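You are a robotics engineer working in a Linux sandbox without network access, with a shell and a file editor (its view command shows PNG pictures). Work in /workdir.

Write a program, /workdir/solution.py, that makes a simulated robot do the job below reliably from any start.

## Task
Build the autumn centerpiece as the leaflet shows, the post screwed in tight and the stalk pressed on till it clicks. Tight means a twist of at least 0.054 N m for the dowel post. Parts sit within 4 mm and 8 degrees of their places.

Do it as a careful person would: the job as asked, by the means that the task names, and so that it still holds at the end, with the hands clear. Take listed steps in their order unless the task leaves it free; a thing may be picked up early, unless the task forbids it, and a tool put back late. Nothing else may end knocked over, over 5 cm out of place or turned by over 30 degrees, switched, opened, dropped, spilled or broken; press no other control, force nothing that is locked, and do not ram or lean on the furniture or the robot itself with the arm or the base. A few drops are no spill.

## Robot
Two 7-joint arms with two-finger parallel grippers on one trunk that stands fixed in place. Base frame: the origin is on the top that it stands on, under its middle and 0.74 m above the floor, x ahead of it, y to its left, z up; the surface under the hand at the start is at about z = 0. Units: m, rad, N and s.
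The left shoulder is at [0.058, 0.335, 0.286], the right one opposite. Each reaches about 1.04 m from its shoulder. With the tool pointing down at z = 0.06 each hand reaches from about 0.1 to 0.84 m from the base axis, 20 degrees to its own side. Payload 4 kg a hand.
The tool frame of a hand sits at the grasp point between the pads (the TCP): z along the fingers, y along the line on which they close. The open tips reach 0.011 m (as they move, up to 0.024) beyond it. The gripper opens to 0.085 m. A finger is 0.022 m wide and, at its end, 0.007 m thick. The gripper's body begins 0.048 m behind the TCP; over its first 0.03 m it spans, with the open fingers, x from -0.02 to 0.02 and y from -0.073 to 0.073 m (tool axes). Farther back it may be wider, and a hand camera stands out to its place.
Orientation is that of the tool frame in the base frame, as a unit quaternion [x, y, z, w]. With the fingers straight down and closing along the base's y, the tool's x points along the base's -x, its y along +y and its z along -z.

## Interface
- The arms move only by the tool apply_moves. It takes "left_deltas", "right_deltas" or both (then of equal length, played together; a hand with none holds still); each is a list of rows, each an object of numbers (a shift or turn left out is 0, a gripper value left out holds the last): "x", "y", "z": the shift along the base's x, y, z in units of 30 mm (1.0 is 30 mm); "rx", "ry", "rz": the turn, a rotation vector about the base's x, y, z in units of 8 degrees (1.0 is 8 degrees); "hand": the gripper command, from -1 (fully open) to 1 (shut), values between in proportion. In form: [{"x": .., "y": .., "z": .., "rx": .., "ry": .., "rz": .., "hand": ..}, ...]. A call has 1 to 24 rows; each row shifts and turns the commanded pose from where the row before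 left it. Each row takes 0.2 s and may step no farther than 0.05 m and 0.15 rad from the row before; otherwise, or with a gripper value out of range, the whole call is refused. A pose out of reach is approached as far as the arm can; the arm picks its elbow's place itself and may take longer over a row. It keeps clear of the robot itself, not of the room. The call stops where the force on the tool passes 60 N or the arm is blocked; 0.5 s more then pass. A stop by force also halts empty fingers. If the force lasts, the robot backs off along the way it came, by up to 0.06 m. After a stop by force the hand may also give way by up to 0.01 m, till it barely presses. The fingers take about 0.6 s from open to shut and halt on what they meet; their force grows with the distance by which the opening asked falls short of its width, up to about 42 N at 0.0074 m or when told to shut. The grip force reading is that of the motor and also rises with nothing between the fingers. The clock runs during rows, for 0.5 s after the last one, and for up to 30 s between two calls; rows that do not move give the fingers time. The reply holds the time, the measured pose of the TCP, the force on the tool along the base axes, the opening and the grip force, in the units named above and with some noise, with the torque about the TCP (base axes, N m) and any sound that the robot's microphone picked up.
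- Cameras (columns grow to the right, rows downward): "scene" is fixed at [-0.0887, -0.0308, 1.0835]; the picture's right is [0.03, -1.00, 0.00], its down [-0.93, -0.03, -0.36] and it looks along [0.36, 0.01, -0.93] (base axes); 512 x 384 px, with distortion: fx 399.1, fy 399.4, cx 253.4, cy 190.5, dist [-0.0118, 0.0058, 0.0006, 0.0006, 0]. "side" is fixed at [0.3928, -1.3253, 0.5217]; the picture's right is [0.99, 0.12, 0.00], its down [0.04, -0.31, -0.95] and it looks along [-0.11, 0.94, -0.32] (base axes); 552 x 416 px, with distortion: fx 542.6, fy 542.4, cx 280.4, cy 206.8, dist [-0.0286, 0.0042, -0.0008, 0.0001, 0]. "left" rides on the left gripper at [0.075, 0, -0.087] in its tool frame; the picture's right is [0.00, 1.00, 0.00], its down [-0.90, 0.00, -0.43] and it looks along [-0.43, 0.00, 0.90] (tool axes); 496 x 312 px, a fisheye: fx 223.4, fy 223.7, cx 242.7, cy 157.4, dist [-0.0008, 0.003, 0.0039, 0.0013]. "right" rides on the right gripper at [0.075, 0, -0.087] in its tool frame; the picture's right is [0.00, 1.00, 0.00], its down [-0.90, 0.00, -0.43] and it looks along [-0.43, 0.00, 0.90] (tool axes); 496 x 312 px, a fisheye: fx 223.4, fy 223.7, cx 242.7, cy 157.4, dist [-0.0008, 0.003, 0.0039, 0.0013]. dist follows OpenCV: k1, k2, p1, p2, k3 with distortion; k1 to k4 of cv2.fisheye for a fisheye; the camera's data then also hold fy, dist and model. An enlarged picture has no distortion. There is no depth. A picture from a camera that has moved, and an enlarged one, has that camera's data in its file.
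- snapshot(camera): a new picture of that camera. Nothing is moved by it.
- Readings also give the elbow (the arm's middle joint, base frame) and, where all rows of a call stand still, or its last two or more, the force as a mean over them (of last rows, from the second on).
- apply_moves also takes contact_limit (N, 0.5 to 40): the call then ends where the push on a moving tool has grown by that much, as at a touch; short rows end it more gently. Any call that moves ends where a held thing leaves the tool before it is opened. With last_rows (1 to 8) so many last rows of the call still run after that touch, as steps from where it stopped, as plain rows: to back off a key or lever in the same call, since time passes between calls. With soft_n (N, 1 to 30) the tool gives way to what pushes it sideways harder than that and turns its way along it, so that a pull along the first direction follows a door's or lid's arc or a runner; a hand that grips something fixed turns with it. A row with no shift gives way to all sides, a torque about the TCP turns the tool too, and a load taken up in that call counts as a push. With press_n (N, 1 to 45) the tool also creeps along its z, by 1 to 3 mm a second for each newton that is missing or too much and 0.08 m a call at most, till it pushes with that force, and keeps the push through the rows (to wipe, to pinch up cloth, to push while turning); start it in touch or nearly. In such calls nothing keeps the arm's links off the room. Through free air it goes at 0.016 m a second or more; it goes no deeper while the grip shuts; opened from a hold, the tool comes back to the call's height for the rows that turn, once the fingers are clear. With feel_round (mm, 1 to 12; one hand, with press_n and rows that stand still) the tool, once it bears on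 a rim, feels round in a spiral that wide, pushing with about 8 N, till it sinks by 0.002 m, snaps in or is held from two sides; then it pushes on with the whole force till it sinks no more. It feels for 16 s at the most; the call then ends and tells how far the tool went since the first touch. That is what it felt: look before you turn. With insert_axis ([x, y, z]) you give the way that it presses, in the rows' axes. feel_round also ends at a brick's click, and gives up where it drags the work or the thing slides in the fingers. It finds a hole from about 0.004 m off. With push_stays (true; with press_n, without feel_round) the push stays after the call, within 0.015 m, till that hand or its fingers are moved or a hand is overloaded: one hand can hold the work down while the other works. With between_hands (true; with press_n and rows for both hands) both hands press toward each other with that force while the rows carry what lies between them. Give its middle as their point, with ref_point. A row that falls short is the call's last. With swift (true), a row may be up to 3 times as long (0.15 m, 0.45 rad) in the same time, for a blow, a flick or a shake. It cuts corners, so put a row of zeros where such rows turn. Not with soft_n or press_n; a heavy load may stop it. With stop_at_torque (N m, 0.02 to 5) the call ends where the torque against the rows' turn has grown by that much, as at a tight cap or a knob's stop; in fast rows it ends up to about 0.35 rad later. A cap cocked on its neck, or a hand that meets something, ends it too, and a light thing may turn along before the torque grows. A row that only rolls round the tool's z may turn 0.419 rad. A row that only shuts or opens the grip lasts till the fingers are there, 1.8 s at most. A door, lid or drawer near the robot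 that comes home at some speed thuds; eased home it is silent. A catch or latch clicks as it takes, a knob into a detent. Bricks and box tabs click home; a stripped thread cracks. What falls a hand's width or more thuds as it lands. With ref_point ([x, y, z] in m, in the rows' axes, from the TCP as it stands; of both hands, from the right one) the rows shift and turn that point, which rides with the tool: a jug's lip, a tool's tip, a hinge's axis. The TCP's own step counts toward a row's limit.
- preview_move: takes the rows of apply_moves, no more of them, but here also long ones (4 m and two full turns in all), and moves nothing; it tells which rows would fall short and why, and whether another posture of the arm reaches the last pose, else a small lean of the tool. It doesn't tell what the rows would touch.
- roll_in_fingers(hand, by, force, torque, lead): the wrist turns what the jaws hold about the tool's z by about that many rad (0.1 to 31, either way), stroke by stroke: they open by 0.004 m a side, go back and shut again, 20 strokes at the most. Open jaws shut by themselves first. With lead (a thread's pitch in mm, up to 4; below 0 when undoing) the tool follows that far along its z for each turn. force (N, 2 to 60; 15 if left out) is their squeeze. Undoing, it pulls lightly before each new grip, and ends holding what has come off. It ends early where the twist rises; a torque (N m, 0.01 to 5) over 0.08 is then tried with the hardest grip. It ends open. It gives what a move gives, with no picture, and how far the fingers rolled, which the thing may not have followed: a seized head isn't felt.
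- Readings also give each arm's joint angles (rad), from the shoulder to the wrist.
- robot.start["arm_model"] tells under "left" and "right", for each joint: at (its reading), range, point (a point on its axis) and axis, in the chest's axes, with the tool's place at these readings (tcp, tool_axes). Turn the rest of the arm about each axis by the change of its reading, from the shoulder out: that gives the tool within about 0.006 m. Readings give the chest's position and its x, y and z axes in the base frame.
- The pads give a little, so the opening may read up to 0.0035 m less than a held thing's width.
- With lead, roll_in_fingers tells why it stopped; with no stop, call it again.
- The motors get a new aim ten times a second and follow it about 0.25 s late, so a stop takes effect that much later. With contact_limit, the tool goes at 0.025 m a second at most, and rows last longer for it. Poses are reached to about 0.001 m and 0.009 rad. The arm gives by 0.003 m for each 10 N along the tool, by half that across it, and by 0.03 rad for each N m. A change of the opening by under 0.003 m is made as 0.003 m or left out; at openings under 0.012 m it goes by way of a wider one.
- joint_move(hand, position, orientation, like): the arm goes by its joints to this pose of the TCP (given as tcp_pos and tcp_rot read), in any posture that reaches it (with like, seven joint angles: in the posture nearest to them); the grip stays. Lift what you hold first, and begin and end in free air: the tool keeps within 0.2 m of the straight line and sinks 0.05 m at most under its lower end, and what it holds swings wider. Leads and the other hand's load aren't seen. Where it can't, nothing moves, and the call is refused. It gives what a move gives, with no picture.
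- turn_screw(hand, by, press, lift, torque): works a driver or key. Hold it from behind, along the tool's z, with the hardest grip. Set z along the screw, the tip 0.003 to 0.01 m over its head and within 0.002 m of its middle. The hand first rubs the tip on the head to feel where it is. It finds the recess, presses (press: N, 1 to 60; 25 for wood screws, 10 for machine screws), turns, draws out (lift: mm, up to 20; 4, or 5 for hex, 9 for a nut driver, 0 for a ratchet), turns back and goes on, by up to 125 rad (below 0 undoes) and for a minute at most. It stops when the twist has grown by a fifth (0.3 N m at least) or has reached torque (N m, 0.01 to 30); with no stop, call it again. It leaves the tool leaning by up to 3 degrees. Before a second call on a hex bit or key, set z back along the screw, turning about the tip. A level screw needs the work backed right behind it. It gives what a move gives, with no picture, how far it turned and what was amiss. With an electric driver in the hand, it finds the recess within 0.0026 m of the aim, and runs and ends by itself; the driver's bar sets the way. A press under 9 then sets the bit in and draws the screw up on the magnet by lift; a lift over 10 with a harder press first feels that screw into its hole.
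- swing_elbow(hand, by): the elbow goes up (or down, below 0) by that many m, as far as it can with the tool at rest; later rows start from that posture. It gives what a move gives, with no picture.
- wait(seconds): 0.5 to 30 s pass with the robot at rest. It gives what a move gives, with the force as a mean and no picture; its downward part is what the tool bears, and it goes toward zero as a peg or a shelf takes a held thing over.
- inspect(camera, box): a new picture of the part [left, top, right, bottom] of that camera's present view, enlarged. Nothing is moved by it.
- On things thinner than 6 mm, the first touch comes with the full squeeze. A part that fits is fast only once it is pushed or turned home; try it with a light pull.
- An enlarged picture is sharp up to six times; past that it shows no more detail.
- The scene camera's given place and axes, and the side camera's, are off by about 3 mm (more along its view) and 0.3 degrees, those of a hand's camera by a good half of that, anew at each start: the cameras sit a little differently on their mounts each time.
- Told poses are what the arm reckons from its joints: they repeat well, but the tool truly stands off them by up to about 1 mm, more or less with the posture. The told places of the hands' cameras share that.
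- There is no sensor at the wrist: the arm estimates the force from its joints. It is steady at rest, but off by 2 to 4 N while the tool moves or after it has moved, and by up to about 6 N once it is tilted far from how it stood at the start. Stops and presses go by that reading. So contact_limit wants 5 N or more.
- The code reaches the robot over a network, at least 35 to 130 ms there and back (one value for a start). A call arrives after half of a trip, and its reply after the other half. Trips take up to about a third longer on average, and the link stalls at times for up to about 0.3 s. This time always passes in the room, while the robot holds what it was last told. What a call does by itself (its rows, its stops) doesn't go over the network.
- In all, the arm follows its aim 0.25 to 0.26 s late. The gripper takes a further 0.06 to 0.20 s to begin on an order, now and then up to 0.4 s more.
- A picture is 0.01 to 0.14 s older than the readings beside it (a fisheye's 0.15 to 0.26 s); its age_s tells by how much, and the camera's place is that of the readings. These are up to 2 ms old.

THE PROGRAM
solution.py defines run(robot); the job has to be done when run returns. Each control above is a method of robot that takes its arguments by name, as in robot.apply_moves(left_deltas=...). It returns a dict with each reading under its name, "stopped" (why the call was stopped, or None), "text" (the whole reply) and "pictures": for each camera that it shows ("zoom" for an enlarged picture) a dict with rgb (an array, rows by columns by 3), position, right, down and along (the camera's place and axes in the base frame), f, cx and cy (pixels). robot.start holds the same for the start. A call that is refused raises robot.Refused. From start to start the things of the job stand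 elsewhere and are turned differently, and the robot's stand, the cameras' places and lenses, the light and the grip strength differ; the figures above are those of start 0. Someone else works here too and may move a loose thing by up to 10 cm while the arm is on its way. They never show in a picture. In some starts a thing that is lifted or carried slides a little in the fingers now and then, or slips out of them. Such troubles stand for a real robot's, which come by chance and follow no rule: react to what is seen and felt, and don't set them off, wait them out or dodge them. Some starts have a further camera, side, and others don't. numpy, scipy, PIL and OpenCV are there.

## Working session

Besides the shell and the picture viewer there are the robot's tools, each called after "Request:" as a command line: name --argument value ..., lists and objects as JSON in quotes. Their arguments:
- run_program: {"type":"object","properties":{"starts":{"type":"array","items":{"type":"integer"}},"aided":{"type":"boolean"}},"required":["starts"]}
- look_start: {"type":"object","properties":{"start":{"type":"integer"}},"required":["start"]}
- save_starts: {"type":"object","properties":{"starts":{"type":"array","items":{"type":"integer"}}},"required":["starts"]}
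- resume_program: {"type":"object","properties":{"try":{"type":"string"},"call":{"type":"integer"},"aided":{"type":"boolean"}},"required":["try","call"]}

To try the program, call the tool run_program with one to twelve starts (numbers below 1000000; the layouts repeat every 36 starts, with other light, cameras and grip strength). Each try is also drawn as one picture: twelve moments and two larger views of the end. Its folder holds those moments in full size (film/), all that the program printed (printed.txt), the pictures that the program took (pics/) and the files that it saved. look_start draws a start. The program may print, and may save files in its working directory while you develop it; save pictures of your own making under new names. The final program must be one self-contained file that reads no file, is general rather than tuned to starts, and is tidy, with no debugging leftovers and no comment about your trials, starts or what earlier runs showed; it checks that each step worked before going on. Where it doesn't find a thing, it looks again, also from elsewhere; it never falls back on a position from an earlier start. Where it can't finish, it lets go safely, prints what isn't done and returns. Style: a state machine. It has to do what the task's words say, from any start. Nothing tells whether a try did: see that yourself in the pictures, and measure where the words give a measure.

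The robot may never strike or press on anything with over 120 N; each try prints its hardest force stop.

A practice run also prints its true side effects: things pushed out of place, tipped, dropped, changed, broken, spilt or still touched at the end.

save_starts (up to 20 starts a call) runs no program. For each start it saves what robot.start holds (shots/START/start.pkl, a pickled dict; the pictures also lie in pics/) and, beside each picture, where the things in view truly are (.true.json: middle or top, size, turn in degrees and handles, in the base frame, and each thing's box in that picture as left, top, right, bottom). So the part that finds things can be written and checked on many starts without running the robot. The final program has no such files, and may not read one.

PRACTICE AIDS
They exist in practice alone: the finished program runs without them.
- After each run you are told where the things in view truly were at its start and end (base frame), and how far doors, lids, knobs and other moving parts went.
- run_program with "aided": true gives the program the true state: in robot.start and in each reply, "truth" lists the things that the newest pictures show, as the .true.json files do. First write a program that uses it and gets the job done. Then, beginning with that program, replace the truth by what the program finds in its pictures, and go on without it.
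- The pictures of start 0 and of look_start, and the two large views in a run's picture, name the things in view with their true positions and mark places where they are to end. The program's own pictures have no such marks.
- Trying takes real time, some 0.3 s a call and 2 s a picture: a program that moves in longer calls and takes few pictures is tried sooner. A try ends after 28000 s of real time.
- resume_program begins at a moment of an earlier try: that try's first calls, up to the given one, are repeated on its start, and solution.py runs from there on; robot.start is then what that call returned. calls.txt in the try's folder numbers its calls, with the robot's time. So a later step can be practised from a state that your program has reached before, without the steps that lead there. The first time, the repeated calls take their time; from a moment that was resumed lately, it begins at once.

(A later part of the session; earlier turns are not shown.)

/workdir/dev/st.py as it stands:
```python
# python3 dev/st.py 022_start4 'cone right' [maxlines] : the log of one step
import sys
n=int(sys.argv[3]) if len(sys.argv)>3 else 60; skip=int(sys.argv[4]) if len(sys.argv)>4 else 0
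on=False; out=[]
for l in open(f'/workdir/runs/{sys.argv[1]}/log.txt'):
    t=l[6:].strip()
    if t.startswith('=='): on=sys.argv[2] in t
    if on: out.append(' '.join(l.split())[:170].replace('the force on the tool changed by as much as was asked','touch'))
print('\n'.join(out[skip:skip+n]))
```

Request:
run_program --starts '[86,87,88,89,90,91]' --aided true

```text
start 86: the program ran to its end; ended at 645 s after 354 calls; force stops 0; side effects: none; picture: runs/030_start86/film.png
truly, at the start (base frame, m): centerpiece plank middle [0.305, 0.091, 0.016], turned 173.0 degrees; large wooden leaf middle [0.345, 0.291, 0.021], turned -90.0 degrees; orange wooden pumpkin middle [0.251, 0.294, 0.03], turned 131.0 degrees; small wooden leaf middle [0.347, -0.221, 0.021], turned -90.0 degrees; lilac wooden pumpkin middle [0.128, -0.173, 0.018], turned 171.0 degrees; cream wooden pumpkin middle [0.541, 0.358, 0.014], turned 89.0 degrees; candle holder middle [0.075, 0.222, 0.016], turned 73.0 degrees; dinner candle middle [0.445, 0.402, 0.063], turned -90.0 degrees; pegged pine cone middle [0.378, 0.427, 0.044], turned 117.0 degrees; candle holder middle [0.288, -0.289, 0.025], turned -65.0 degrees; dinner candle middle [0.445, -0.33, 0.063], turned -90.0 degrees; pegged pine cone middle [0.44, -0.235, 0.044], turned -90.0 degrees; red silk dahlia middle [0.255, 0.402, 0.04], turned -90.0 degrees; yellow silk dahlia middle [0.155, -0.356, 0.031], turned -136.0 degrees; pink silk dahlia middle [0.238, -0.378, 0.04], turned 174.0 degrees; dowel post middle [0.445, 0.33, 0.078], turned -90.0 degrees
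truly, at the end (base frame, m): centerpiece plank middle [0.305, 0.09, 0.016], turned 173.0 degrees; large wooden leaf middle [0.302, 0.076, 0.033], turned -7.0 degrees; orange wooden pumpkin middle [0.303, 0.076, 0.057], turned 125.0 degrees; small wooden leaf middle [0.304, 0.075, 0.08], turned 173.0 degrees; lilac wooden pumpkin middle [0.128, -0.173, 0.018], turned 171.0 degrees; cream wooden pumpkin middle [0.541, 0.358, 0.014], turned 89.0 degrees; candle holder middle [0.075, 0.222, 0.016], turned 73.0 degrees; dinner candle middle [0.445, 0.402, 0.063], turned -90.0 degrees; pegged pine cone middle [0.378, 0.427, 0.044], turned 117.0 degrees; candle holder middle [0.288, -0.289, 0.025], turned -65.0 degrees; dinner candle middle [0.445, -0.33, 0.063], turned -90.0 degrees; pegged pine cone middle [0.44, -0.235, 0.044], turned -90.0 degrees; red silk dahlia middle [0.255, 0.402, 0.04], turned -90.0 degrees; yellow silk dahlia middle [0.155, -0.356, 0.031], turned -136.0 degrees; pink silk dahlia middle [0.238, -0.378, 0.04], turned 174.0 degrees; dowel post middle [0.304, 0.076, 0.09], turned -133.0 degrees

start 87: the program ran to its end; ended at 1930 s after 1040 calls; force stops 0; side effects: none; picture: runs/030_start87/film.png
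truly, at the start (base frame, m): centerpiece plank middle [0.263, -0.076, 0.016], turned -94.0 degrees; large wooden leaf middle [0.345, 0.191, 0.021], turned -90.0 degrees; orange wooden pumpkin middle [0.234, 0.199, 0.03], turned 161.0 degrees; small wooden leaf middle [0.347, -0.321, 0.021], turned -90.0 degrees; lilac wooden pumpkin middle [0.142, -0.28, 0.018], turned -90.0 degrees; cream wooden pumpkin middle [0.432, 0.126, 0.023], turned -86.0 degrees; candle holder middle [0.142, 0.156, 0.016], turned -90.0 degrees; dinner candle middle [0.445, 0.302, 0.063], turned -90.0 degrees; pegged pine cone middle [0.391, 0.316, 0.044], turned 17.0 degrees; candle holder middle [0.29, -0.374, 0.025], turned 100.0 degrees; dinner candle middle [0.445, -0.43, 0.063], turned -90.0 degrees; pegged pine cone middle [0.411, -0.353, 0.044], turned -28.0 degrees; red silk dahlia middle [0.255, 0.302, 0.04], turned -90.0 degrees; yellow silk dahlia middle [0.169, -0.392, 0.031], turned 176.0 degrees; pink silk dahlia middle [0.22, -0.458, 0.04], turned -118.0 degrees; dowel post middle [0.445, 0.23, 0.078], turned -90.0 degrees
truly, at the end (base frame, m): centerpiece plank middle [0.262, -0.076, 0.016], turned -94.0 degrees; large wooden leaf middle [0.419, 0.145, 0.012], turned -20.0 degrees; orange wooden pumpkin middle [0.277, -0.077, 0.052], turned -71.0 degrees; small wooden leaf middle [0.277, -0.076, 0.076], turned -77.0 degrees; lilac wooden pumpkin middle [0.142, -0.28, 0.018], turned -90.0 degrees; cream wooden pumpkin middle [0.447, 0.2, 0.023], turned -105.0 degrees; candle holder middle [0.142, 0.156, 0.016], turned -90.0 degrees; dinner candle middle [0.447, 0.306, 0.063], turned -91.0 degrees; pegged pine cone middle [0.393, 0.32, 0.044], turned 17.0 degrees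; candle holder middle [0.29, -0.374, 0.025], turned 100.0 degrees; dinner candle middle [0.445, -0.43, 0.063], turned -90.0 degrees; pegged pine cone middle [0.411, -0.353, 0.044], turned -28.0 degrees; red silk dahlia middle [0.258, 0.306, 0.04], turned -90.0 degrees; yellow silk dahlia middle [0.169, -0.392, 0.031], turned 176.0 degrees; pink silk dahlia middle [0.22, -0.458, 0.04], turned -118.0 degrees; dowel post middle [0.277, -0.077, 0.09], turned -117.0 degrees
SKIP large leaf at post
SKIP small leaf at post

start 88: the program ran to its end; ended at 586 s after 356 calls; force stops 0; side effects: none; picture: runs/030_start88/film.png
truly, at the start (base frame, m): centerpiece plank middle [0.272, 0.039, 0.016], turned -90.0 degrees; large wooden leaf middle [0.345, 0.291, 0.021], turned -90.0 degrees; orange wooden pumpkin middle [0.258, 0.26, 0.03], turned -90.0 degrees; small wooden leaf middle [0.347, -0.221, 0.021], turned -90.0 degrees; lilac wooden pumpkin middle [0.133, -0.204, 0.018], turned -94.0 degrees; cream wooden pumpkin middle [0.486, 0.268, 0.023], turned 6.0 degrees; candle holder middle [0.113, 0.206, 0.016], turned 142.0 degrees; dinner candle middle [0.445, 0.402, 0.063], turned -90.0 degrees; pegged pine cone middle [0.427, 0.259, 0.044], turned -95.0 degrees; candle holder middle [0.474, -0.23, 0.025], turned -137.0 degrees; dinner candle middle [0.445, -0.33, 0.063], turned -90.0 degrees; pegged pine cone middle [0.27, -0.222, 0.044], turned -23.0 degrees; red silk dahlia middle [0.255, 0.402, 0.04], turned -90.0 degrees; yellow silk dahlia middle [0.246, -0.375, 0.04], turned -47.0 degrees; pink silk dahlia middle [0.16, -0.328, 0.031], turned 173.0 degrees; dowel post middle [0.445, 0.33, 0.078], turned -90.0 degrees
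truly, at the end (base frame, m): centerpiece plank middle [0.272, 0.039, 0.016], turned -90.0 degrees; large wooden leaf middle [0.144, -0.2, 0.036], turned -180.0 degrees; orange wooden pumpkin middle [0.287, 0.038, 0.052], turned -145.0 degrees; small wooden leaf middle [0.346, -0.218, 0.021], turned -88.0 degrees; lilac wooden pumpkin middle [0.129, -0.203, 0.018], turned -94.0 degrees; cream wooden pumpkin middle [0.486, 0.268, 0.023], turned 7.0 degrees; candle holder middle [0.113, 0.206, 0.016], turned 142.0 degrees; dinner candle middle [0.445, 0.402, 0.063], turned -90.0 degrees; pegged pine cone middle [0.36, 0.142, 0.021], turned 157.0 degrees; candle holder middle [0.474, -0.23, 0.025], turned -137.0 degrees; dinner candle middle [0.445, -0.33, 0.063], turned -90.0 degrees; pegged pine cone middle [0.303, -0.278, 0.03], turned 52.0 degrees; red silk dahlia middle [0.255, 0.402, 0.04], turned -90.0 degrees; yellow silk dahlia middle [0.246, -0.375, 0.04], turned -47.0 degrees; pink silk dahlia middle [0.16, -0.328, 0.031], turned 173.0 degrees; dowel post middle [0.287, 0.039, 0.09], turned -135.0 degrees
SKIP large leaf at post
SKIP small leaf at post

start 89: the program ran to its end; ended at 618 s after 351 calls; force stops 0; side effects: none; picture: runs/030_start89/film.png
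truly, at the start (base frame, m): centerpiece plank middle [0.242, -0.048, 0.016], turned 21.0 degrees; large wooden leaf middle [0.345, 0.191, 0.021], turned -90.0 degrees; orange wooden pumpkin middle [0.135, 0.125, 0.021], turned 49.0 degrees; small wooden leaf middle [0.347, -0.321, 0.021], turned -90.0 degrees; lilac wooden pumpkin middle [0.152, -0.242, 0.018], turned -120.0 degrees; cream wooden pumpkin middle [0.44, 0.16, 0.023], turned -90.0 degrees; candle holder middle [0.252, 0.23, 0.025], turned -90.0 degrees; dinner candle middle [0.445, 0.302, 0.063], turned -90.0 degrees; pegged pine cone middle [0.366, 0.334, 0.044], turned 12.0 degrees; candle holder middle [0.368, -0.525, 0.017], turned -178.0 degrees; dinner candle middle [0.445, -0.43, 0.063], turned -90.0 degrees; pegged pine cone middle [0.499, -0.343, 0.035], turned 75.0 degrees; red silk dahlia middle [0.123, 0.223, 0.031], turned 6.0 degrees; yellow silk dahlia middle [0.05, -0.422, 0.031], turned 41.0 degrees; pink silk dahlia middle [0.242, -0.435, 0.04], turned -31.0 degrees; dowel post middle [0.445, 0.23, 0.078], turned -90.0 degrees
truly, at the end (base frame, m): centerpiece plank middle [0.242, -0.048, 0.016], turned 21.0 degrees; large wooden leaf middle [0.238, -0.034, 0.033], turned -159.0 degrees; orange wooden pumpkin middle [0.236, -0.034, 0.057], turned 93.0 degrees; small wooden leaf middle [0.237, -0.034, 0.08], turned -159.0 degrees; lilac wooden pumpkin middle [0.152, -0.242, 0.018], turned -120.0 degrees; cream wooden pumpkin middle [0.44, 0.16, 0.023], turned -90.0 degrees; candle holder middle [0.252, 0.23, 0.025], turned -90.0 degrees; dinner candle middle [0.445, 0.302, 0.063], turned -90.0 degrees; pegged pine cone middle [0.398, 0.359, 0.02], turned -60.0 degrees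; candle holder middle [0.368, -0.525, 0.017], turned -178.0 degrees; dinner candle middle [0.445, -0.43, 0.063], turned -90.0 degrees; pegged pine cone middle [0.499, -0.343, 0.035], turned 75.0 degrees; red silk dahlia middle [0.123, 0.223, 0.031], turned 6.0 degrees; yellow silk dahlia middle [0.05, -0.422, 0.031], turned 41.0 degrees; pink silk dahlia middle [0.242, -0.435, 0.04], turned -31.0 degrees; dowel post middle [0.237, -0.034, 0.09], turned -175.0 degrees

start 90: the program ran to its end; ended at 671 s after 368 calls; force stops 0; side effects: none; picture: runs/030_start90/film.png
truly, at the start (base frame, m): centerpiece plank middle [0.308, -0.213, 0.016], turned 145.0 degrees; large wooden leaf middle [0.345, 0.091, 0.021], turned -90.0 degrees; orange wooden pumpkin middle [0.258, 0.06, 0.03], turned -90.0 degrees; small wooden leaf middle [0.347, -0.421, 0.021], turned -90.0 degrees; lilac wooden pumpkin middle [0.102, -0.44, 0.018], turned -89.0 degrees; cream wooden pumpkin middle [0.455, 0.075, 0.023], turned 53.0 degrees; candle holder middle [0.252, 0.13, 0.025], turned -90.0 degrees; dinner candle middle [0.445, 0.202, 0.063], turned -90.0 degrees; pegged pine cone middle [0.307, 0.211, 0.044], turned -98.0 degrees; candle holder middle [0.308, -0.544, 0.025], turned 60.0 degrees; dinner candle middle [0.445, -0.53, 0.063], turned -90.0 degrees; pegged pine cone middle [0.442, -0.581, 0.044], turned -69.0 degrees; red silk dahlia middle [0.116, 0.032, 0.031], turned 25.0 degrees; yellow silk dahlia middle [0.035, -0.489, 0.031], turned 31.0 degrees; pink silk dahlia middle [0.131, -0.63, 0.031], turned 31.0 degrees; dowel post middle [0.445, 0.13, 0.078], turned -90.0 degrees
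truly, at the end (base frame, m): centerpiece plank middle [0.308, -0.213, 0.016], turned 145.0 degrees; large wooden leaf middle [0.298, -0.225, 0.033], turned -35.0 degrees; orange wooden pumpkin middle [0.3, -0.226, 0.057], turned -138.0 degrees; small wooden leaf middle [0.3, -0.226, 0.08], turned 145.0 degrees; lilac wooden pumpkin middle [0.102, -0.44, 0.018], turned -89.0 degrees; cream wooden pumpkin middle [0.455, 0.075, 0.023], turned 53.0 degrees; candle holder middle [0.252, 0.13, 0.025], turned -90.0 degrees; dinner candle middle [0.445, 0.202, 0.063], turned -90.0 degrees; pegged pine cone middle [0.307, 0.211, 0.044], turned -98.0 degrees; candle holder middle [0.308, -0.544, 0.025], turned 60.0 degrees; dinner candle middle [0.445, -0.53, 0.063], turned -90.0 degrees; pegged pine cone middle [0.442, -0.581, 0.044], turned -69.0 degrees; red silk dahlia middle [0.116, 0.032, 0.031], turned 25.0 degrees; yellow silk dahlia middle [0.035, -0.489, 0.031], turned 31.0 degrees; pink silk dahlia middle [0.131, -0.63, 0.031], turned 31.0 degrees; dowel post middle [0.299, -0.226, 0.09], turned -140.0 degrees

start 91: the program ran to its end; ended at 1178 s after 712 calls; force stops 0; side effects: none; picture: runs/030_start91/film.png
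truly, at the start (base frame, m): centerpiece plank middle [0.292, -0.073, 0.016], turned 152.0 degrees; large wooden leaf middle [0.345, 0.191, 0.021], turned -90.0 degrees; orange wooden pumpkin middle [0.053, 0.176, 0.021], turned 71.0 degrees; small wooden leaf middle [0.347, -0.321, 0.021], turned -90.0 degrees; lilac wooden pumpkin middle [0.213, -0.314, 0.027], turned 96.0 degrees; cream wooden pumpkin middle [0.444, 0.146, 0.023], turned -168.0 degrees; candle holder middle [0.219, 0.125, 0.025], turned -85.0 degrees; dinner candle middle [0.445, 0.302, 0.063], turned -90.0 degrees; pegged pine cone middle [0.296, 0.334, 0.044], turned -179.0 degrees; candle holder middle [0.522, -0.317, 0.017], turned 91.0 degrees; dinner candle middle [0.445, -0.43, 0.063], turned -90.0 degrees; pegged pine cone middle [0.418, -0.265, 0.035], turned 160.0 degrees; red silk dahlia middle [0.252, 0.21, 0.04], turned 100.0 degrees; yellow silk dahlia middle [0.157, -0.504, 0.031], turned 57.0 degrees; pink silk dahlia middle [0.219, -0.424, 0.04], turned 109.0 degrees; dowel post middle [0.445, 0.23, 0.078], turned -90.0 degrees
truly, at the end (base frame, m): centerpiece plank middle [0.292, -0.073, 0.016], turned 152.0 degrees; large wooden leaf middle [0.284, -0.086, 0.033], turned -28.0 degrees; orange wooden pumpkin middle [0.285, -0.086, 0.057], turned -77.0 degrees; small wooden leaf middle [0.286, -0.087, 0.08], turned 152.0 degrees; lilac wooden pumpkin middle [0.213, -0.314, 0.027], turned 95.0 degrees; cream wooden pumpkin middle [0.444, 0.145, 0.023], turned -168.0 degrees; candle holder middle [0.229, 0.092, 0.017], turned 0.0 degrees; dinner candle middle [0.445, 0.302, 0.063], turned -90.0 degrees; pegged pine cone middle [0.296, 0.334, 0.044], turned -179.0 degrees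; candle holder middle [0.522, -0.317, 0.017], turned 91.0 degrees; dinner candle middle [0.445, -0.43, 0.063], turned -90.0 degrees; pegged pine cone middle [0.418, -0.265, 0.035], turned 160.0 degrees; red silk dahlia middle [0.169, 0.245, 0.031], turned 107.0 degrees; yellow silk dahlia middle [0.157, -0.504, 0.031], turned 57.0 degrees; pink silk dahlia middle [0.219, -0.424, 0.04], turned 109.0 degrees; dowel post middle [0.285, -0.086, 0.09], turned -145.0 degrees
```

```bash
cd /workdir; for s in 86 89 90; do echo "--- $s"; python3 dev/st.py 030_start$s 'leaf' 200 | grep -v preview | grep -v "guide\|load d\|vein\|==\|recover" | cut -c1-140; done
```

```text
--- 86
214 !!! the large leaf lies face down
214 locate large leaf pics [25, 26] 1.41(1.37)+1.00 err [ 1.4 -1.1 -0.6] tilt 0/0
214 plan left stopover tilt 34 price 0.6 w 48 cost 3.0+0.8 open 64 drop 0 #85
238 set_down #98
242 apply_moves #100 stopped in row 15 (left hand): touch F [-0.8 0.9 -0.4] z 47.0
242 leave #100
265 ~~ moved large wooden leaf [180.0 -59.0 92.0] -> [211.0 -61.0 3.0] tilt 113 180 yaw 0.0 -13.0
267 FAILED large leaf pics [32, 31] 1.29(1.23)+1.00 err [ 0.9 0.1 -1.4] tilt 0/180
267 !!! locate: the large leaf is not where it was
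277 !!! the large leaf lies face down
277 locate large leaf pics [34, 35] 0.23(0.22)+0.82 err [ 0.7 -0.0 -1.2] tilt 1/180
277 plan right stopover tilt 44 price 7.5 w 48 cost 9.7+4.4 open 64 drop 12 #124
306 set_down #139
309 leave #141
321 ~~ moved large wooden leaf [319.0 -80.0 88.0] -> [299.0 -44.0 3.0] tilt 68 0 yaw 120.0 121.0
324 FAILED large leaf pics [40, 41] 1.35(1.34)+1.00 err [-1.5 1.2 -1.9] tilt 0/0
324 !!! locate: the large leaf is not where it was
334 locate large leaf pics [43, 44] 1.45(1.43)+1.00 err [-1.3 0.7 -0.9] tilt 0/0
334 plan right tilt 38 price 7.2 w 48 cost 9.4+2.0 open 64 drop 4 #161
378 insert foot z 149.7 F [ 0.0 -0.3 1.6] w 47.7 #188
385 lower foot z 35.0 F [-0.4 0.5 1.0] w 47.7 #190
388 check large leaf pics [52] 1.36(1.36)+0.88 err [ 1.3 -0.2 -0.9] tilt 0/0
473 !!! the small leaf lies face down
473 locate small leaf pics [63, 64] 1.24(1.18)+0.86 err [ 0.2 -1.0 -1.7] tilt 0/0
473 plan right stopover tilt 44 price 1.2 w 40 cost 4.5+5.8 open 56 drop 12 #245
502 set_down #259
505 leave #261
518 ~~ moved small wooden leaf [279.0 -80.0 61.0] -> [262.0 -52.0 3.0] tilt 112 180 yaw -60.0 -62.0
521 FAILED small leaf pics [70, 69] 1.14(1.07)+0.89 err [ 0.3 -1.8 -1.2] tilt 0/180
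521 !!! locate: the small leaf is not where it was
530 !!! the small leaf lies face down
530 locate small leaf pics [72, 73] 1.21(1.15)+0.93 err [ 0.0 -1.3 -1.5] tilt 0/180
530 plan right stopover tilt 45 price 11.3 w 40 cost 13.6+7.6 open 56 drop 12 #282
561 set_down #297
563 leave #299
576 ~~ moved small wooden leaf [280.0 -80.0 68.0] -> [260.0 -49.0 3.0] tilt 68 0 yaw 120.0 119.0
579 FAILED small leaf pics [79, 78] 1.11(1.04)+0.88 err [-0.8 0.6 -1.7] tilt 0/0
579 !!! locate: the small leaf is not where it was
589 locate small leaf pics [81, 82] 1.21(1.14)+0.92 err [-0.9 0.6 -1.8] tilt 0/0
589 plan right tilt 34 price 6.9 w 40 cost 9.1+1.5 open 56 drop 4 #320
628 insert foot z 149.1 F [ 1.8 0.7 -0.1] w 40.0 #346
633 lower foot z 82.0 F [1.8 2.6 1.9] w 40.0 #348
636 check small leaf pics [90] 1.03(1.03)+0.52 err [-0.2 0.5 -0.5] tilt 0/0
645 END 0 real 726
--- 89
206 !!! the large leaf lies face down
206 locate large leaf pics [23, 24] 1.36(1.32)+1.00 err [ 0.5 -1.5 -0.7] tilt 0/0
206 plan left stopover tilt 44 price 1.2 w 48 cost 5.0+0.8 open 64 drop 0 #82
223 ~~ moved pegged pine cone [366.0 334.0 44.0] -> [398.0 359.0 20.0] tilt 0 73 yaw 12.0 -60.0
240 set_down #99
243 apply_moves #101 stopped in row 9 (left hand): touch F [ 0.7 -2.7 2.9] z 49.8
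243 leave #101
262 ~~ moved large wooden leaf [ 360.0 -178.0 68.0] -> [ 377.0 -149.0 3.0] tilt 112 180 yaw -121.0 -121.0
264 FAILED large leaf pics [30, 29] 1.36(1.36)+1.00 err [-0.3 -0.8 -1.3] tilt 0/180
264 !!! locate: the large leaf is not where it was
275 !!! the large leaf lies face down
275 locate large leaf pics [32, 33] 1.38(1.29)+1.00 err [-0.8 -0.6 -0.5] tilt 0/180
275 plan right stopover tilt 44 price 7.5 w 48 cost 9.9+7.6 open 64 drop 12 #124
302 set_down #138
304 leave #140
316 ~~ moved large wooden leaf [ 381.0 -181.0 76.0] -> [ 400.0 -216.0 3.0] tilt 68 0 yaw 120.0 120.0
318 FAILED large leaf pics [39, 38] 1.23(1.19)+1.00 err [-0.3 0.9 -0.9] tilt 0/0
318 !!! locate: the large leaf is not where it was
329 locate large leaf pics [41, 42] 1.37(1.35)+1.00 err [-0.3 1.3 -0.6] tilt 0/0
329 plan right tilt 38 price 7.2 w 48 cost 9.6+2.0 open 64 drop 4 #160
370 insert foot z 149.5 F [-0.6 -3.1 -0.3] w 47.2 #187
377 lower foot z 35.4 F [-1.2 -3.5 -0.4] w 47.2 #189
380 check large leaf pics [50] 1.41(1.41)+0.89 err [-1.5 -0.1 -1.1] tilt 0/0
462 !!! the small leaf lies face down
462 locate small leaf pics [61, 62] 1.29(1.26)+0.94 err [ 0.5 -0.7 -1.5] tilt 0/0
462 plan right stopover tilt 60 price 7.4 w 40 cost 11.1+4.2 open 56 drop 8 #244
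489 set_down #259
492 leave #261
504 ~~ moved small wooden leaf [ 380.0 -180.0 84.0] -> [ 363.0 -152.0 3.0] tilt 112 180 yaw -61.0 -60.0
506 FAILED small leaf pics [68] 1.08(1.08)+0.85 err [ 1.2 -0.6 -1.0] tilt 0/180
506 !!! locate: the small leaf is not where it was
516 !!! the small leaf lies face down
516 locate small leaf pics [70, 71] 1.18(1.13)+0.90 err [ 1.2 -0.7 -0.8] tilt 0/180
516 plan right stopover tilt 44 price 7.5 w 40 cost 9.7+8.5 open 56 drop 12 #281
543 set_down #297
546 leave #299
557 ~~ moved small wooden leaf [ 380.0 -180.0 67.0] -> [ 399.0 -210.0 3.0] tilt 68 0 yaw -60.0 -58.0
559 FAILED small leaf pics [76, 77] 1.02(1.01)+0.51 err [ 0.5 -0.0 -1.2] tilt 0/0
559 !!! locate: the small leaf is not where it was
569 locate small leaf pics [79, 80] 1.05(0.91)+0.71 err [ 0.1 0.2 -0.7] tilt 1/0
569 plan right tilt 38 price 7.2 w 40 cost 9.5+1.5 open 56 drop 4 #319
600 insert foot z 149.3 F [-1.0 -1.5 -0.5] w 40.0 #343
605 lower foot z 82.1 F [-1.7 -0.5 -0.6] w 40.0 #345
608 check small leaf pics [88] 1.08(1.08)+0.64 err [-0.4 0.2 -0.1] tilt 0/0
618 END 0 real 713
--- 90
222 !!! the large leaf lies face down
222 locate large leaf pics [23, 24] 1.46(1.45)+1.00 err [ 0.3 -1.7 -0.6] tilt 1/0
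222 plan left stopover tilt 44 price 1.2 w 48 cost 5.2+2.5 open 64 drop 0 #86
258 set_down #103
261 apply_moves #105 stopped in row 8 (left hand): touch F [-0.5 1.9 2.1] z 48.3
261 leave #105
271 ~~ moved large wooden leaf [361.0 -40.0 65.0] -> [376.0 -13.0 8.0] tilt 112 173 yaw -120.0 -120.0
274 FAILED large leaf pics [29, 30] 0.93(0.97)+1.00 err [ 0.6 -1.5 -2.6] tilt 1/173
274 !!! locate: the large leaf is not where it was
284 !!! the large leaf lies face down
284 locate large leaf pics [32, 33] 1.30(1.23)+1.00 err [-0.4 -1.3 -0.6] tilt 7/173
284 plan left stopover tilt 44 price 5.6 w 48 cost 7.8+3.5 open 64 drop 0 #124
327 set_down #144
329 apply_moves #146 stopped in row 8 (left hand): touch F [-1.1 1.8 1.5] z 41.0
329 leave #146
341 ~~ moved large wooden leaf [360.0 -39.0 65.0] -> [377.0 -11.0 8.0] tilt 68 7 yaw -119.0 -120.0
344 FAILED large leaf pics [39, 38] 0.97(0.99)+1.00 err [-0.1 -2.0 -2.6] tilt 1/7
344 !!! locate: the large leaf is not where it was
354 locate large leaf pics [41, 42] 1.40(1.37)+1.00 err [-1.0 -1.7 -0.8] tilt 7/7
354 plan left tilt -22 price 2.2 w 48 cost 6.1+2.7 open 64 drop 8 #166
395 insert foot z 150.6 F [-0.4 1.1 1.0] w 47.5 #192
402 lower foot z 43.0 F [-0.4 0.5 -0.9] w 47.5 #194
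405 check large leaf pics [50] 1.31(1.31)+0.84 err [ 2.0 -0.3 0.1] tilt 0/0
481 !!! the small leaf lies face down
481 locate small leaf pics [61, 62] 0.21(0.21)+0.89 err [ 1.0 -0.5 -1.6] tilt 1/0
481 plan right stopover tilt 38 price 0.9 w 40 cost 4.0+1.7 open 56 drop 0 #249
511 set_down #265
514 apply_moves #267 stopped in row 8 (right hand): touch F [-0.9 2.0 -1.7] z 42.0
514 leave #267
542 ~~ moved small wooden leaf [360.0 -39.0 58.0] -> [345.0 -14.0 3.0] tilt 112 180 yaw -59.0 -59.0
546 FAILED small leaf pics [67, 68] 0.32(0.30)+0.27 err [ 5.3 -7.8 0.1] tilt 0/180
546 !!! locate: the small leaf is not where it was
551 search #286
561 !!! the small leaf lies face down
561 locate small leaf pics [71, 72] 0.98(0.94)+0.27 err [ 0.9 -1.5 -0.2] tilt 0/180
561 plan left stopover tilt 44 price 7.5 w 40 cost 11.0+4.1 open 56 drop 4 #297
588 set_down #312
590 apply_moves #314 stopped in row 6 (left hand): touch F [0.0 1.4 0.4] z 43.9
590 leave #314
602 ~~ moved small wooden leaf [360.0 -40.0 60.0] -> [378.0 -11.0 7.0] tilt 68 8 yaw 60.0 58.0
605 FAILED small leaf pics [79] 0.72(0.72)+0.53 err [-0.8 -0.8 -0.9] tilt 0/8
605 !!! locate: the small leaf is not where it was
615 locate small leaf pics [80, 81] 1.08(1.03)+0.52 err [ 0.2 -0.1 0.0] tilt 8/8
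615 plan left tilt -22 price 2.2 w 40 cost 6.3+2.1 open 56 drop 8 #334
654 insert foot z 150.7 F [-1.6 1.4 0.3] w 39.9 #360
659 lower foot z 85.9 F [-0.5 0.6 -0.4] w 39.9 #362
662 check small leaf pics [89] 1.06(1.06)+0.32 err [ 0.4 -0.1 0.4] tilt 0/0
671 END 0 real 788
```

```bash
cd /workdir; for s in 87 88 91; do echo "--- $s"; python3 dev/st.py 030_start$s 'leaf' 400 | grep -v preview | grep -v "guide\|load d\|vein\|==\|recover\|set_down\|leave" | cut -c1-125 | head -48; done
```

```text
--- 87
209 !!! the large leaf lies face down
209 locate large leaf pics [23, 24] 0.04(0.01)+0.85 err [-0.2 -2.0 -0.8] tilt 0/0
209 plan left stopover tilt 44 price 1.2 w 48 cost 4.9+0.7 open 64 drop 0 #81
241 apply_moves #98 stopped in row 8 (left hand): touch F [-0.4 2.8 -1.6] z 47.8
252 ~~ moved large wooden leaf [421.0 63.0 66.0] -> [443.0 79.0 3.0] tilt 112 180 yaw -114.0 -120.0
254 FAILED large leaf pics [30, 29] 1.39(1.37)+1.00 err [-1.4 -1.0 -1.5] tilt 0/180
254 !!! locate: the large leaf is not where it was
264 !!! the large leaf lies face down
264 locate large leaf pics [32, 33] 1.34(1.30)+1.00 err [-1.6 -1.4 -0.6] tilt 0/180
264 plan left stopover tilt 44 price 7.5 w 48 cost 10.0+0.8 open 64 drop 0 #118
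273 ~~ moved cream wooden pumpkin [432.0 126.0 23.0] -> [433.0 182.0 23.0] tilt 0 0 yaw -86.0 -85.0
282 apply_moves #130 stopped in row 7 (left hand): the held thing left the tool F [ 0.5 -3.0 0.9] z 75.3
282 !!! carry: the left arm was stopped on its way: stopped in row 7 (left hand): the held thing left the tool; the commanded
285 search #132
292 ~~ moved large wooden leaf [443.0 79.0 38.0] -> [419.0 142.0 12.0] tilt 180 180 yaw -120.0 -20.0
299 !!! the large leaf lies face down
299 locate large leaf pics [38, 39] 0.22(0.19)+0.83 err [-0.1 -0.6 -0.7] tilt 1/180
299 plan left stopover tilt 34 price 6.9 w 48 cost 11.7+3.8 open 64 drop 8 #145
310 apply_moves #149 stopped in row 1 (left hand): touch F [-0.2 -2.3 2.0] z 57.6
310 FAILED large leaf pics [38, 39, 41] 1.34(1.25)+1.00 err [ 0.2 0.0 -1.8] tilt 0/180
310 !!! grasp: the left arm was stopped on its way: stopped in row 1 (left hand): touch; the commanded pose now lies on th
319 !!! the large leaf lies face down
319 locate large leaf pics [42, 43] 1.08(1.07)+1.00 err [ 0.9 -0.6 -1.1] tilt 2/180
319 plan left stopover tilt 34 price 11.5 w 48 cost 19.2+3.0 open 64 drop 4 #160
327 apply_moves #163 stopped in row 2 (left hand): touch F [-0.3 -1.0 -0.3] z 56.6
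327 FAILED large leaf pics [42, 43, 45] 1.29(1.17)+1.00 err [ 0.7 -0.6 -1.2] tilt 0/180
327 !!! grasp: the left arm was stopped on its way: stopped in row 2 (left hand): touch; the commanded pose now lies on th
335 !!! the large leaf lies face down
335 locate large leaf pics [46, 47] 1.42(1.38)+1.00 err [ 1.4 -0.7 -0.3] tilt 0/180
335 plan left stopover tilt 34 price 13.5 w 48 cost 17.5+3.7 open 64 drop 8 #173
343 apply_moves #176 stopped in row 2 (left hand): touch F [ 0.6 -1.8 -0.5] z 56.4
343 FAILED large leaf pics [46, 47, 49] 1.35(1.25)+1.00 err [ 1.4 -0.6 -0.4] tilt 1/180
343 !!! grasp: the left arm was stopped on its way: stopped in row 2 (left hand): touch; the commanded pose now lies on th
351 !!! the large leaf lies face down
351 locate large leaf pics [50, 51] 1.30(1.27)+1.00 err [ 1.2 -0.8 -0.5] tilt 1/180
363 plan right stopover tilt 45 price 11.3 w 48 cost 13.7+2.8 open 64 drop 4 #188
376 apply_moves #194 stopped in row 2 (right hand): touch F [-1.0 -0.4 0.0] z 56.6
376 FAILED large leaf pics [50, 51, 53] 1.33(1.29)+1.00 err [ 1.0 -0.7 -1.0] tilt 0/180
376 !!! grasp: the right arm was stopped on its way: stopped in row 2 (right hand): touch; the commanded pose now lies on 
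394 ~~ moved cream wooden pumpkin [433.0 182.0 23.0] -> [433.0 188.0 23.0] tilt 0 0 yaw -85.0 -83.0
397 !!! the large leaf lies face down
397 locate large leaf pics [54, 55] 0.17(0.16)+0.82 err [-0.3 0.1 -1.3] tilt 1/180
407 plan right stopover tilt -60 price 11.3 w 48 cost 14.6+3.3 open 64 drop 8 #210
423 apply_moves #216 stopped in row 2 (right hand): touch F [-2.9 -1.8 1.1] z 54.6
423 FAILED large leaf pics [54, 55, 57] 1.05(0.26)+1.00 err [-0.2 0.1 -1.4] tilt 0/180
423 !!! grasp: the right arm was stopped on its way: stopped in row 2 (right hand): touch; the commanded pose now lies on 
450 !!! the large leaf lies face down
450 locate large leaf pics [58, 59] 1.40(1.37)+1.00 err [-0.6 -0.2 -0.9] tilt 1/180
--- 88
220 !!! the large leaf lies face down
220 locate large leaf pics [25, 26] 1.43(1.42)+1.00 err [-0.2 -2.2 -0.5] tilt 0/0
220 plan left stopover tilt 38 price 0.9 w 48 cost 3.5+0.7 open 64 drop 0 #84
253 ~~ moved pegged pine cone [ 270.0 -222.0 44.0] -> [ 302.0 -279.0 30.0] tilt 0 108 yaw -23.0 49.0
253 FAILED large leaf pics [30] 0.46(0.46)+0.86 err [ 8.1 0.3 -0.8] tilt 110/141
253 !!! carry: the large leaf is not seen in the fingers
259 FAILED large leaf pics [31] 0.46(0.46)+0.86 err [ 7.3 0.1 -3.1] tilt 108/141
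259 !!! carry: the large leaf is not seen in the fingers
264 FAILED large leaf pics [32] 0.46(0.46)+0.82 err [ 9.2 0.0 -0.4] tilt 109/141
264 !!! carry: the large leaf is not seen in the fingers
269 FAILED large leaf pics [33] 0.47(0.47)+0.85 err [ 7.9 0.1 -1.9] tilt 109/141
269 !!! carry: the large leaf is not seen in the fingers
274 FAILED large leaf pics [34] 0.45(0.45)+0.85 err [ 7.2 0.1 -2.8] tilt 109/141
274 !!! carry: the large leaf is not seen in the fingers
279 FAILED large leaf pics [35] 0.47(0.47)+0.87 err [ 6.8 -0.3 -3.5] tilt 109/141
279 !!! carry: the large leaf is not seen in the fingers
284 FAILED large leaf pics [36] 0.46(0.46)+0.84 err [ 7.8 0.1 -2.3] tilt 109/141
284 !!! carry: the large leaf is not seen in the fingers
288 FAILED large leaf pics [37] 0.46(0.46)+0.86 err [ 7.1 0.1 -3.1] tilt 109/141
288 !!! carry: the large leaf is not seen in the fingers
293 FAILED large leaf pics [38] 0.47(0.47)+0.85 err [ 7.9 -0.6 -2.0] tilt 109/141
293 !!! carry: the large leaf is not seen in the fingers
298 FAILED large leaf pics [39] 0.46(0.46)+0.84 err [ 9.0 -0.1 0.3] tilt 110/141
298 !!! carry: the large leaf is not seen in the fingers
303 FAILED large leaf pics [40] 0.43(0.43)+0.90 err [ 5.4 0.4 -4.7] tilt 110/141
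303 !!! carry: the large leaf is not seen in the fingers
308 FAILED large leaf pics [41] 0.46(0.46)+0.84 err [ 8.0 0.1 -1.8] tilt 109/141
308 !!! carry: the large leaf is not seen in the fingers
313 FAILED large leaf pics [42] 0.46(0.46)+0.86 err [ 8.2 0.5 -2.3] tilt 109/141
313 !!! carry: the large leaf is not seen in the fingers
318 FAILED large leaf pics [43] 0.46(0.46)+0.83 err [ 7.9 -0.3 -1.1] tilt 109/141
318 !!! carry: the large leaf is not seen in the fingers
323 FAILED large leaf pics [44] 0.46(0.46)+0.85 err [ 9.1 0.5 -0.9] tilt 109/141
323 !!! carry: the large leaf is not seen in the fingers
334 FAILED large leaf pics [45] 0.40(0.40)+0.54 err [-0.6 11.9 1.8] tilt 9/29
334 !!! carry: the large leaf is not seen in the fingers
341 FAILED large leaf pics [46] 0.40(0.40)+0.65 err [-1.0 9.4 2.0] tilt 9/29
341 !!! carry: the large leaf is not seen in the fingers
354 apply_moves #194 stopped in row 4 (left hand): touch F [-1.9 -0.4 -1.1] z 47.1
356 !!! SKIP large leaf at post
430 !!! the small leaf lies face down
430 locate small leaf pics [58, 59] 0.96(0.93)+0.77 err [-0.0 -0.7 -1.0] tilt 1/0
430 plan right stopover tilt -45 price 5.0 w 40 cost 12.1+5.1 open 56 drop 12 #246
468 FAILED small leaf pics [63] 0.42(0.42)+0.08 err [-1.8 0.6 -1.8] tilt 112/111
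468 !!! carry: the small leaf is not seen in the fingers
474 FAILED small leaf pics [64] 0.39(0.39)+0.11 err [ 0.2 -0.1 1.1] tilt 110/112
474 !!! carry: the small leaf is not seen in the fingers
479 FAILED small leaf pics [65] 0.41(0.41)+0.11 err [1.0 0.4 6.0] tilt 114/112
--- 91
208 !!! the large leaf lies face down
208 locate large leaf pics [23, 24] 0.17(0.13)+0.86 err [-0.3 -1.4 -1.0] tilt 0/0
208 plan left stopover tilt 44 price 1.2 w 48 cost 4.1+1.3 open 64 drop 0 #81
232 ~~ moved red silk dahlia [252.0 210.0 40.0] -> [169.0 245.0 31.0] tilt 0 180 yaw 100.0 107.0
234 apply_moves #96 stopped in row 8 (left hand): touch F [-0.1 0.3 1.2] z 51.8
246 ~~ moved large wooden leaf [400.0 60.0 61.0] -> [416.0 84.0 7.0] tilt 112 173 yaw 59.0 59.0
248 FAILED large leaf pics [29, 30] 0.97(0.95)+1.00 err [ 0.5 1.4 -0.9] tilt 1/173
248 !!! locate: the large leaf is not where it was
258 !!! the large leaf lies face down
258 locate large leaf pics [32, 33] 1.32(1.26)+1.00 err [-0.2 1.2 -0.1] tilt 7/173
258 plan left stopover tilt 44 price 5.6 w 48 cost 8.0+1.7 open 64 drop 0 #116
300 apply_moves #138 stopped in row 8 (left hand): touch F [-0.8 -0.4 0.7] z 41.2
311 ~~ moved large wooden leaf [401.0 61.0 64.0] -> [417.0 84.0 7.0] tilt 68 7 yaw 59.0 56.0
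314 FAILED large leaf pics [38, 39] 0.94(0.90)+1.00 err [ 0.7 1.0 -1.0] tilt 1/7
314 !!! locate: the large leaf is not where it was
324 locate large leaf pics [41, 42] 1.31(1.22)+1.00 err [-0.3 0.7 0.3] tilt 7/7
324 plan left tilt -22 price 2.2 w 48 cost 6.1+3.3 open 64 drop 8 #158
356 insert foot z 149.6 F [-1.3 -0.2 2.7] w 47.6 #182
362 lower foot z 39.7 F [-1.1 -1.2 2.0] w 47.6 #184
366 check large leaf pics [50] 1.36(1.36)+0.83 err [-0.4 -0.1 0.4] tilt 0/0
442 !!! the small leaf lies face down
442 locate small leaf pics [61, 62] 1.26(1.24)+0.96 err [-0.1 -0.8 -1.4] tilt 0/0
442 plan right stopover tilt 44 price 1.2 w 40 cost 4.5+0.2 open 56 drop 0 #239
473 apply_moves #256 stopped in row 7 (right hand): touch F [0.1 0.2 3.4] z 45.1
495 ~~ moved small wooden leaf [140.0 140.0 56.0] -> [168.0 141.0 3.0] tilt 112 180 yaw 0.0 -4.0
498 FAILED small leaf pics [69] 0.26(0.26)+0.47 err [-9.8 0.3 -2.4] tilt 0/180
498 !!! locate: the small leaf is not where it was
502 search #272
528 !!! the small leaf lies face down
528 locate small leaf pics [74, 75] 0.98(0.96)+0.60 err [ 0.5 0.0 -0.8] tilt 0/180
528 plan left stopover tilt 44 price 7.5 w 40 cost 9.7+2.2 open 56 drop 0 #294
533 FAILED small leaf pics [77] 0.42(0.42)+0.20 err [ 1.8 -0.3 -0.5] tilt 0/180
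533 !!! grasp: the small leaf has moved
544 !!! the small leaf lies face down
544 locate small leaf pics [78, 79] 1.00(0.99)+0.59 err [ 0.6 -0.2 -0.5] tilt 0/180
544 plan left stopover tilt 44 price 7.5 w 40 cost 9.7+2.2 open 56 drop 0 #307
566 ~~ moved candle holder [219.0 125.0 25.0] -> [229.0 92.0 17.0] tilt 0 90 yaw -85.0 0.0
568 apply_moves #322 stopped in row 9 (left hand): touch F [-0.5 -0.1 1.9] z 35.1
571 search #324
579 ~~ moved small wooden leaf [400.0 60.0 60.0] -> [395.0 46.0 3.0] tilt 68 180 yaw 59.0 12.0
590 FAILED small leaf pics [88] 0.32(0.32)+0.15 err [-13.2 -1.2 0.2] tilt 0/180
590 !!! locate: the small leaf is not where it was
595 search #341
753 !!! search: the small leaf is nowhere to be seen
756 search #437
773 FAILED small leaf pics [111] 0.29(0.29)+0.22 err [14.0 6.3 -3.3] tilt 0/180
773 !!! locate: the small leaf is not where it was
777 search #451
```

```bash
cd /workdir; python3 dev/st.py 030_start91 'leaf' 400 | grep -v preview | grep -v "guide\|load d\|vein\|==\|recover\|set_down\|leave" | cut -c1-125 | tail -n +48; sed -n 76,156p src/d2_find.py; sed -n 235,320p src/d2_find.py; python3 dev/rv.py 030_start91 68,69,74,86,87,88,89,111 4
```

```text
777 search #451
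803 FAILED small leaf pics [119] 0.37(0.37)+0.23 err [-10.0 -2.2 -0.9] tilt 0/180
803 !!! locate: the small leaf is not where it was
807 search #475
969 !!! search: the small leaf is nowhere to be seen
972 search #573
988 !!! the small leaf lies face down
988 locate small leaf pics [140, 141] 0.91(0.86)+0.32 err [-0.7 -0.4 0.4] tilt 0/180
988 plan left stopover tilt 34 price 6.9 w 40 cost 8.8+3.8 open 56 drop 12 #587
1042 ~~ moved small wooden leaf [ 140.0 -180.0 68.0] -> [ 177.0 -180.0 3.0] tilt 68 0 yaw 180.0 179.0
1045 FAILED small leaf pics [146, 147] 1.08(1.05)+0.85 err [-1.3 0.9 -0.3] tilt 0/0
1045 !!! locate: the small leaf is not where it was
1057 locate small leaf pics [149, 150] 0.47(0.24)+0.93 err [-0.9 0.4 -0.9] tilt 3/0
1071 plan left tilt 34 price 6.9 w 40 cost 9.1+1.6 open 56 drop 4 #635
1102 insert foot z 150.5 F [-1.1 -0.6 2.3] w 40.0 #658
1106 lower foot z 82.1 F [0.2 0.8 1.8] w 40.0 #660
1129 FAILED small leaf pics [159, 160] 0.94(0.93)+0.29 err [-0.4 0.9 -0.2] tilt 1/0
1129 !!! check: the small leaf does not sit
1138 locate small leaf pics [161, 162] 0.79(0.90)+0.34 err [-0.4 0.9 -0.2] tilt 1/0
1138 plan right tilt -22 price 8.8 w 40 cost 10.9+1.6 open 56 drop 4 #683
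1165 insert foot z 149.4 F [-0.4 1.4 -2.0] w 38.4 #705
1170 lower foot z 82.5 F [-0.4 0.6 -1.0] w 38.4 #707
1172 check small leaf pics [170] 1.10(1.10)+0.79 err [-1.7 0.4 0.4] tilt 0/0
1178 END 0 real 1180

@dataclass
class Spot:
    """A patch of a kind's colour and size in a picture."""
    strength: float
    picture: Picture
    pixel: np.ndarray

    def at(self, room, height):
        """The point that it shows, so high over the table or whatever lies there."""
        floor = room.floor(self.picture.at_height(self.pixel, height + TRAY.height / 2))
        return self.picture.at_height(self.pixel, height + floor)

    def shows(self, part):
        eye = self.picture.camera.p
        return part.covers(eye, self.picture.at_height(self.pixel[None], 0.0))[0]


def patches(kind, picture):
    """A small map that peaks on patches of the kind's colour and size, its scale to the picture, and that size."""
    zoom = 400 / picture.scale(picture.focus)
    chance = cv2.resize(picture.colour(kind.colours), None, fx=zoom, fy=zoom, interpolation=cv2.INTER_AREA)
    blur = 400 * np.sqrt(kind.body.var(0).sum() / 3) * 1.4
    return cv2.GaussianBlur(chance, (0, 0), blur) - cv2.GaussianBlur(chance, (0, 0), 2 * blur), zoom, blur


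def spots(kind, pictures, room):
    """Where the kind may be, the likeliest place first."""
    found = []
    for picture in pictures if kind.colours else ():
        patch, zoom, blur = patches(kind, picture)
        for row, column in np.argwhere((patch > 0.08) & (patch == ndimage.maximum_filter(patch, 7))):
            pixel = (np.array([column, row]) + 0.5) / zoom - 0.5
            inset = min(*pixel, *(picture.size - pixel)) * zoom / (2.5 * blur)
            found.append(Spot(patch[row, column] * min(inset, 1), picture, pixel))
    kept = []
    for spot in sorted(found, key=lambda spot: -spot.strength):
        point = spot.at(room, kind.bulk[2])
        on_table = -0.06 < point[0] < 0.66 and abs(point[1]) < 0.75
        printed = kind.bulk[2] < 0.025 and spot.shows(Part(LEAFLET, room.leaflet @ SHEET))
        if on_table and not printed and spot.picture.shows(point) and not room.hidden(spot.picture.camera.p, point):
            if all(np.linalg.norm(point - other.at(room, kind.bulk[2])) > 0.025 for other in kept):
                kept.append(spot)
    return kept


def resting_freedom(kind, pose, shift=3.5):
    """The motions that a fit may make from a guess of how a part rests."""
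    turn = (2, 2, 12) if kind.flat else (3, 3, 0) if abs(pose.axis[2]) > 0.99 else (16, 10, 0)
    return np.c_[freedom((shift, shift, shift)), freedom(turn=turn, axes=pose.axes)]


def resting_poses(kind, spot, room, raised):
    """The ways in which the kind may rest at a spot; at a known height it may also lean on something."""
    for lean in kind.rests if raised is None or kind.flat else kind.rests + (40 * DEG, 145 * DEG):
        for yaw in range(0, 180, 30) if kind.flat else [0] if np.sin(lean) < 0.1 else range(0, 360, 45):
            axes = spin(yaw * DEG * UP) @ spin([0, lean, 0])
            rested = spot.at(room, kind.depth_under(lean))
            bulk = rested if raised is None or 0 < rested[2] - raised[2] < 0.015 else raised
            yield Pose(bulk - axes @ kind.bulk, axes)


def lookalikes(kind, pose):
    """Poses that show nearly the same flanks: end for end, and farther along the part's length."""
    return [moved(pose, pose.out(kind.bulk), np.r_[share * kind.height * pose.axis, turn * pose.axes[:, 0]])
            for turn in (0, np.pi) for share in np.linspace(-0.18, 0.18, 7)]


def triangulated(kind, spot, pictures):
    """The point on the line of sight to a spot where the other pictures show a like spot."""
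    line = spot.picture.at_height(spot.pixel, np.arange(0.0, 0.17, 0.001)[:, None])
    shown = 0
    for picture in pictures:
        patch, zoom, _ = patches(kind, picture)
        shown += sample(patch, (picture.project(line)[None] + 0.5) * zoom - 0.5)[0] * picture.shows(line)
    return line[shown.argmax()]


def best_views(kind, point, pictures):
    """The pictures that show most of the kind's colour round a point."""
    fills = np.array([fill_of(Part(kind, Pose(point - kind.bulk)), [picture]) for picture in pictures])


def sightings(kind, pictures, room, count, stereo=False):
    """Fits for the likeliest places of a kind in the pictures, best first."""
    fits = [fit_in_socket(kind, socket, pictures, room) for socket in room.sockets(kind)
            if any(picture.shows(socket.out(kind.bulk)) for picture in pictures)]
    if kind is POST and all(found.score < SEEN for found in fits):
        fits += [best_fit(POST, [guess], pictures if stereo else [picture], room, 5) for picture in pictures
                 for ends in light_bars(picture, room, count) for guess in lying_poses(ends, picture, room)]
    places = [spot for spot in spots(kind, pictures, room) if not any(spot.shows(part) for part in room.built)]
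    fits += [fit_at(kind, spot, pictures, room, stereo) for spot in places[:count]]
    return sorted((found for found in fits if found.score > SEEN), key=lambda found: -found.score)


def shows_vein(leaf_part, picture):
    """Whether a leaf lies face up: then a dark line runs along its middle."""
    along, across = leaf_part.kind.radius * np.r_[-0.7:-0.2:20j, 0.2:0.7:20j], np.linspace(-3, 3, 25) * MM
    points = np.dstack(np.broadcast_arrays(along, across[:, None], leaf_part.kind.height))
    light = sample(picture.tones[..., 2], picture.project(leaf_part.pose.out(points)))
    return np.median((light[:-10] + light[10:]) / 2 - light[5:-5], axis=1).max() > 0.05


def pinch(kind, view):
    """The point round which a part turns in the fingers."""
    return view.tool.out([0, 0, fingertip(view.opening) - kind.grip_depth])


def fit_held(kind, guess, view, room, level, upright, turn, effort=1.5):
    """A fit of a part in the fingers, which may have slid by so many millimetres and turned by so many degrees."""
    motions = np.c_[freedom((level, 0.5, upright), axes=spin(yaw_of(view.tool.axes) * UP)),
                    freedom(turn=(turn, turn, turn * kind.flat), axes=guess.axes)]
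    blockers = [part for part in room.loose + room.built if part.kind is not kind and part.kind is not POST
                and part.middle[2] + part.kind.size > guess.out(kind.bulk)[2]
                and np.linalg.norm(part.middle - view.camera.p) < part.kind.size + 0.12]
    return fit_part(kind, guess, motions, [view], pinch(kind, view), blockers, effort)


def find_held(kind, guess, view, room, anew):
    """The farther a held part seems to have moved, the better it has to show. A new load may lie any way round."""
    fits = [(fit_held(kind, guess.raised(rise), view, room, *sizes), handicap) for rise, *sizes, handicap in (
        (0, 0.8, 0.8, 1.5, 0), (-0.003, 0.8, 1.5, 1.5, 0.06), (0, 3, 3, 6, 0.1), (0, 8, 8, 15, 0.18))]
    for angle in (-12, -8, -4, 4, 8, 12) if kind in DAHLIAS else ():
        swung = moved(guess, pinch(kind, view), np.r_[0, 0, 0, angle * DEG * view.tool.axes[:, 1]])
        fits.append((fit_held(kind, swung, view, room, 0.6, 0.6, 1.5), 0.05))
    if anew:
        turns = [view.tool.axes @ [aside, about, 0] * DEG for about in range(-150, 210, 30) for aside in (-20, 20)]
        guesses = [moved(guess, guess.out(kind.bulk), np.r_[0, 0, 0, turn]) for turn in turns]
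        rough = [fit_held(kind, pose, view, room, 4, 4, 12, 0.4) for pose in guesses]
        fits.append((fit_held(kind, max(rough, key=lambda found: found.score).pose, view, room, 2, 2, 5), 0.18))
    return max(fits, key=lambda pair: pair[0].score - pair[1])[0]


def overlap(part, other, within=0.022):
    return np.linalg.norm(part.pose.out(part.kind.bulk) - other.pose.out(other.kind.bulk)) < within


def news(kind, pictures, room, count):
    """The sightings of a kind at places where nothing is known to lie that explains the pictures as well."""
    alike = [other for other in room.loose + room.mirages if other.kind is kind]
    for found in sightings(kind, pictures, room, count):
        part = Part(kind, found.pose)
        if not any(overlap(part, other) for other in room.built + alike):
            rivals = [other for other in room.loose if overlap(part, other)]
            if all(best_fit(rival.kind, [rival.pose], pictures, room).score < found.score - 0.1 for rival in rivals):
                yield found.score, part


def take_stock(wanted, pictures, room):
    """Adds the wanted kinds that the pictures show to the room's loose parts, explaining as many places as it can."""
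    fits = [pair for kind in dict.fromkeys(wanted) for pair in news(kind, pictures, room, wanted.count(kind) + 2)]
    places = []
    for score, part in sorted(fits, key=lambda pair: -pair[0]):
        place = next((place for place in places if any(overlap(part, other) for _, other in place.values())), None)
        if place is None:
            places.append({part.kind: (score, part)})
        else:
            place.setdefault(part.kind, (score, part))
    worth = np.reshape([[place[kind][0] - 0.7 if kind in place else 0 for place in places] for kind in wanted],
                       (len(wanted), len(places)))
    for row, column in zip(*linear_sum_assignment(worth, maximize=True)):
        if worth[row, column] > 0:
            part = places[column][wanted[row]][1]
            room.mirages += [other for other in room.loose if overlap(part, other)]
            room.loose = [other for other in room.loose if not overlap(part, other)] + [part]
```

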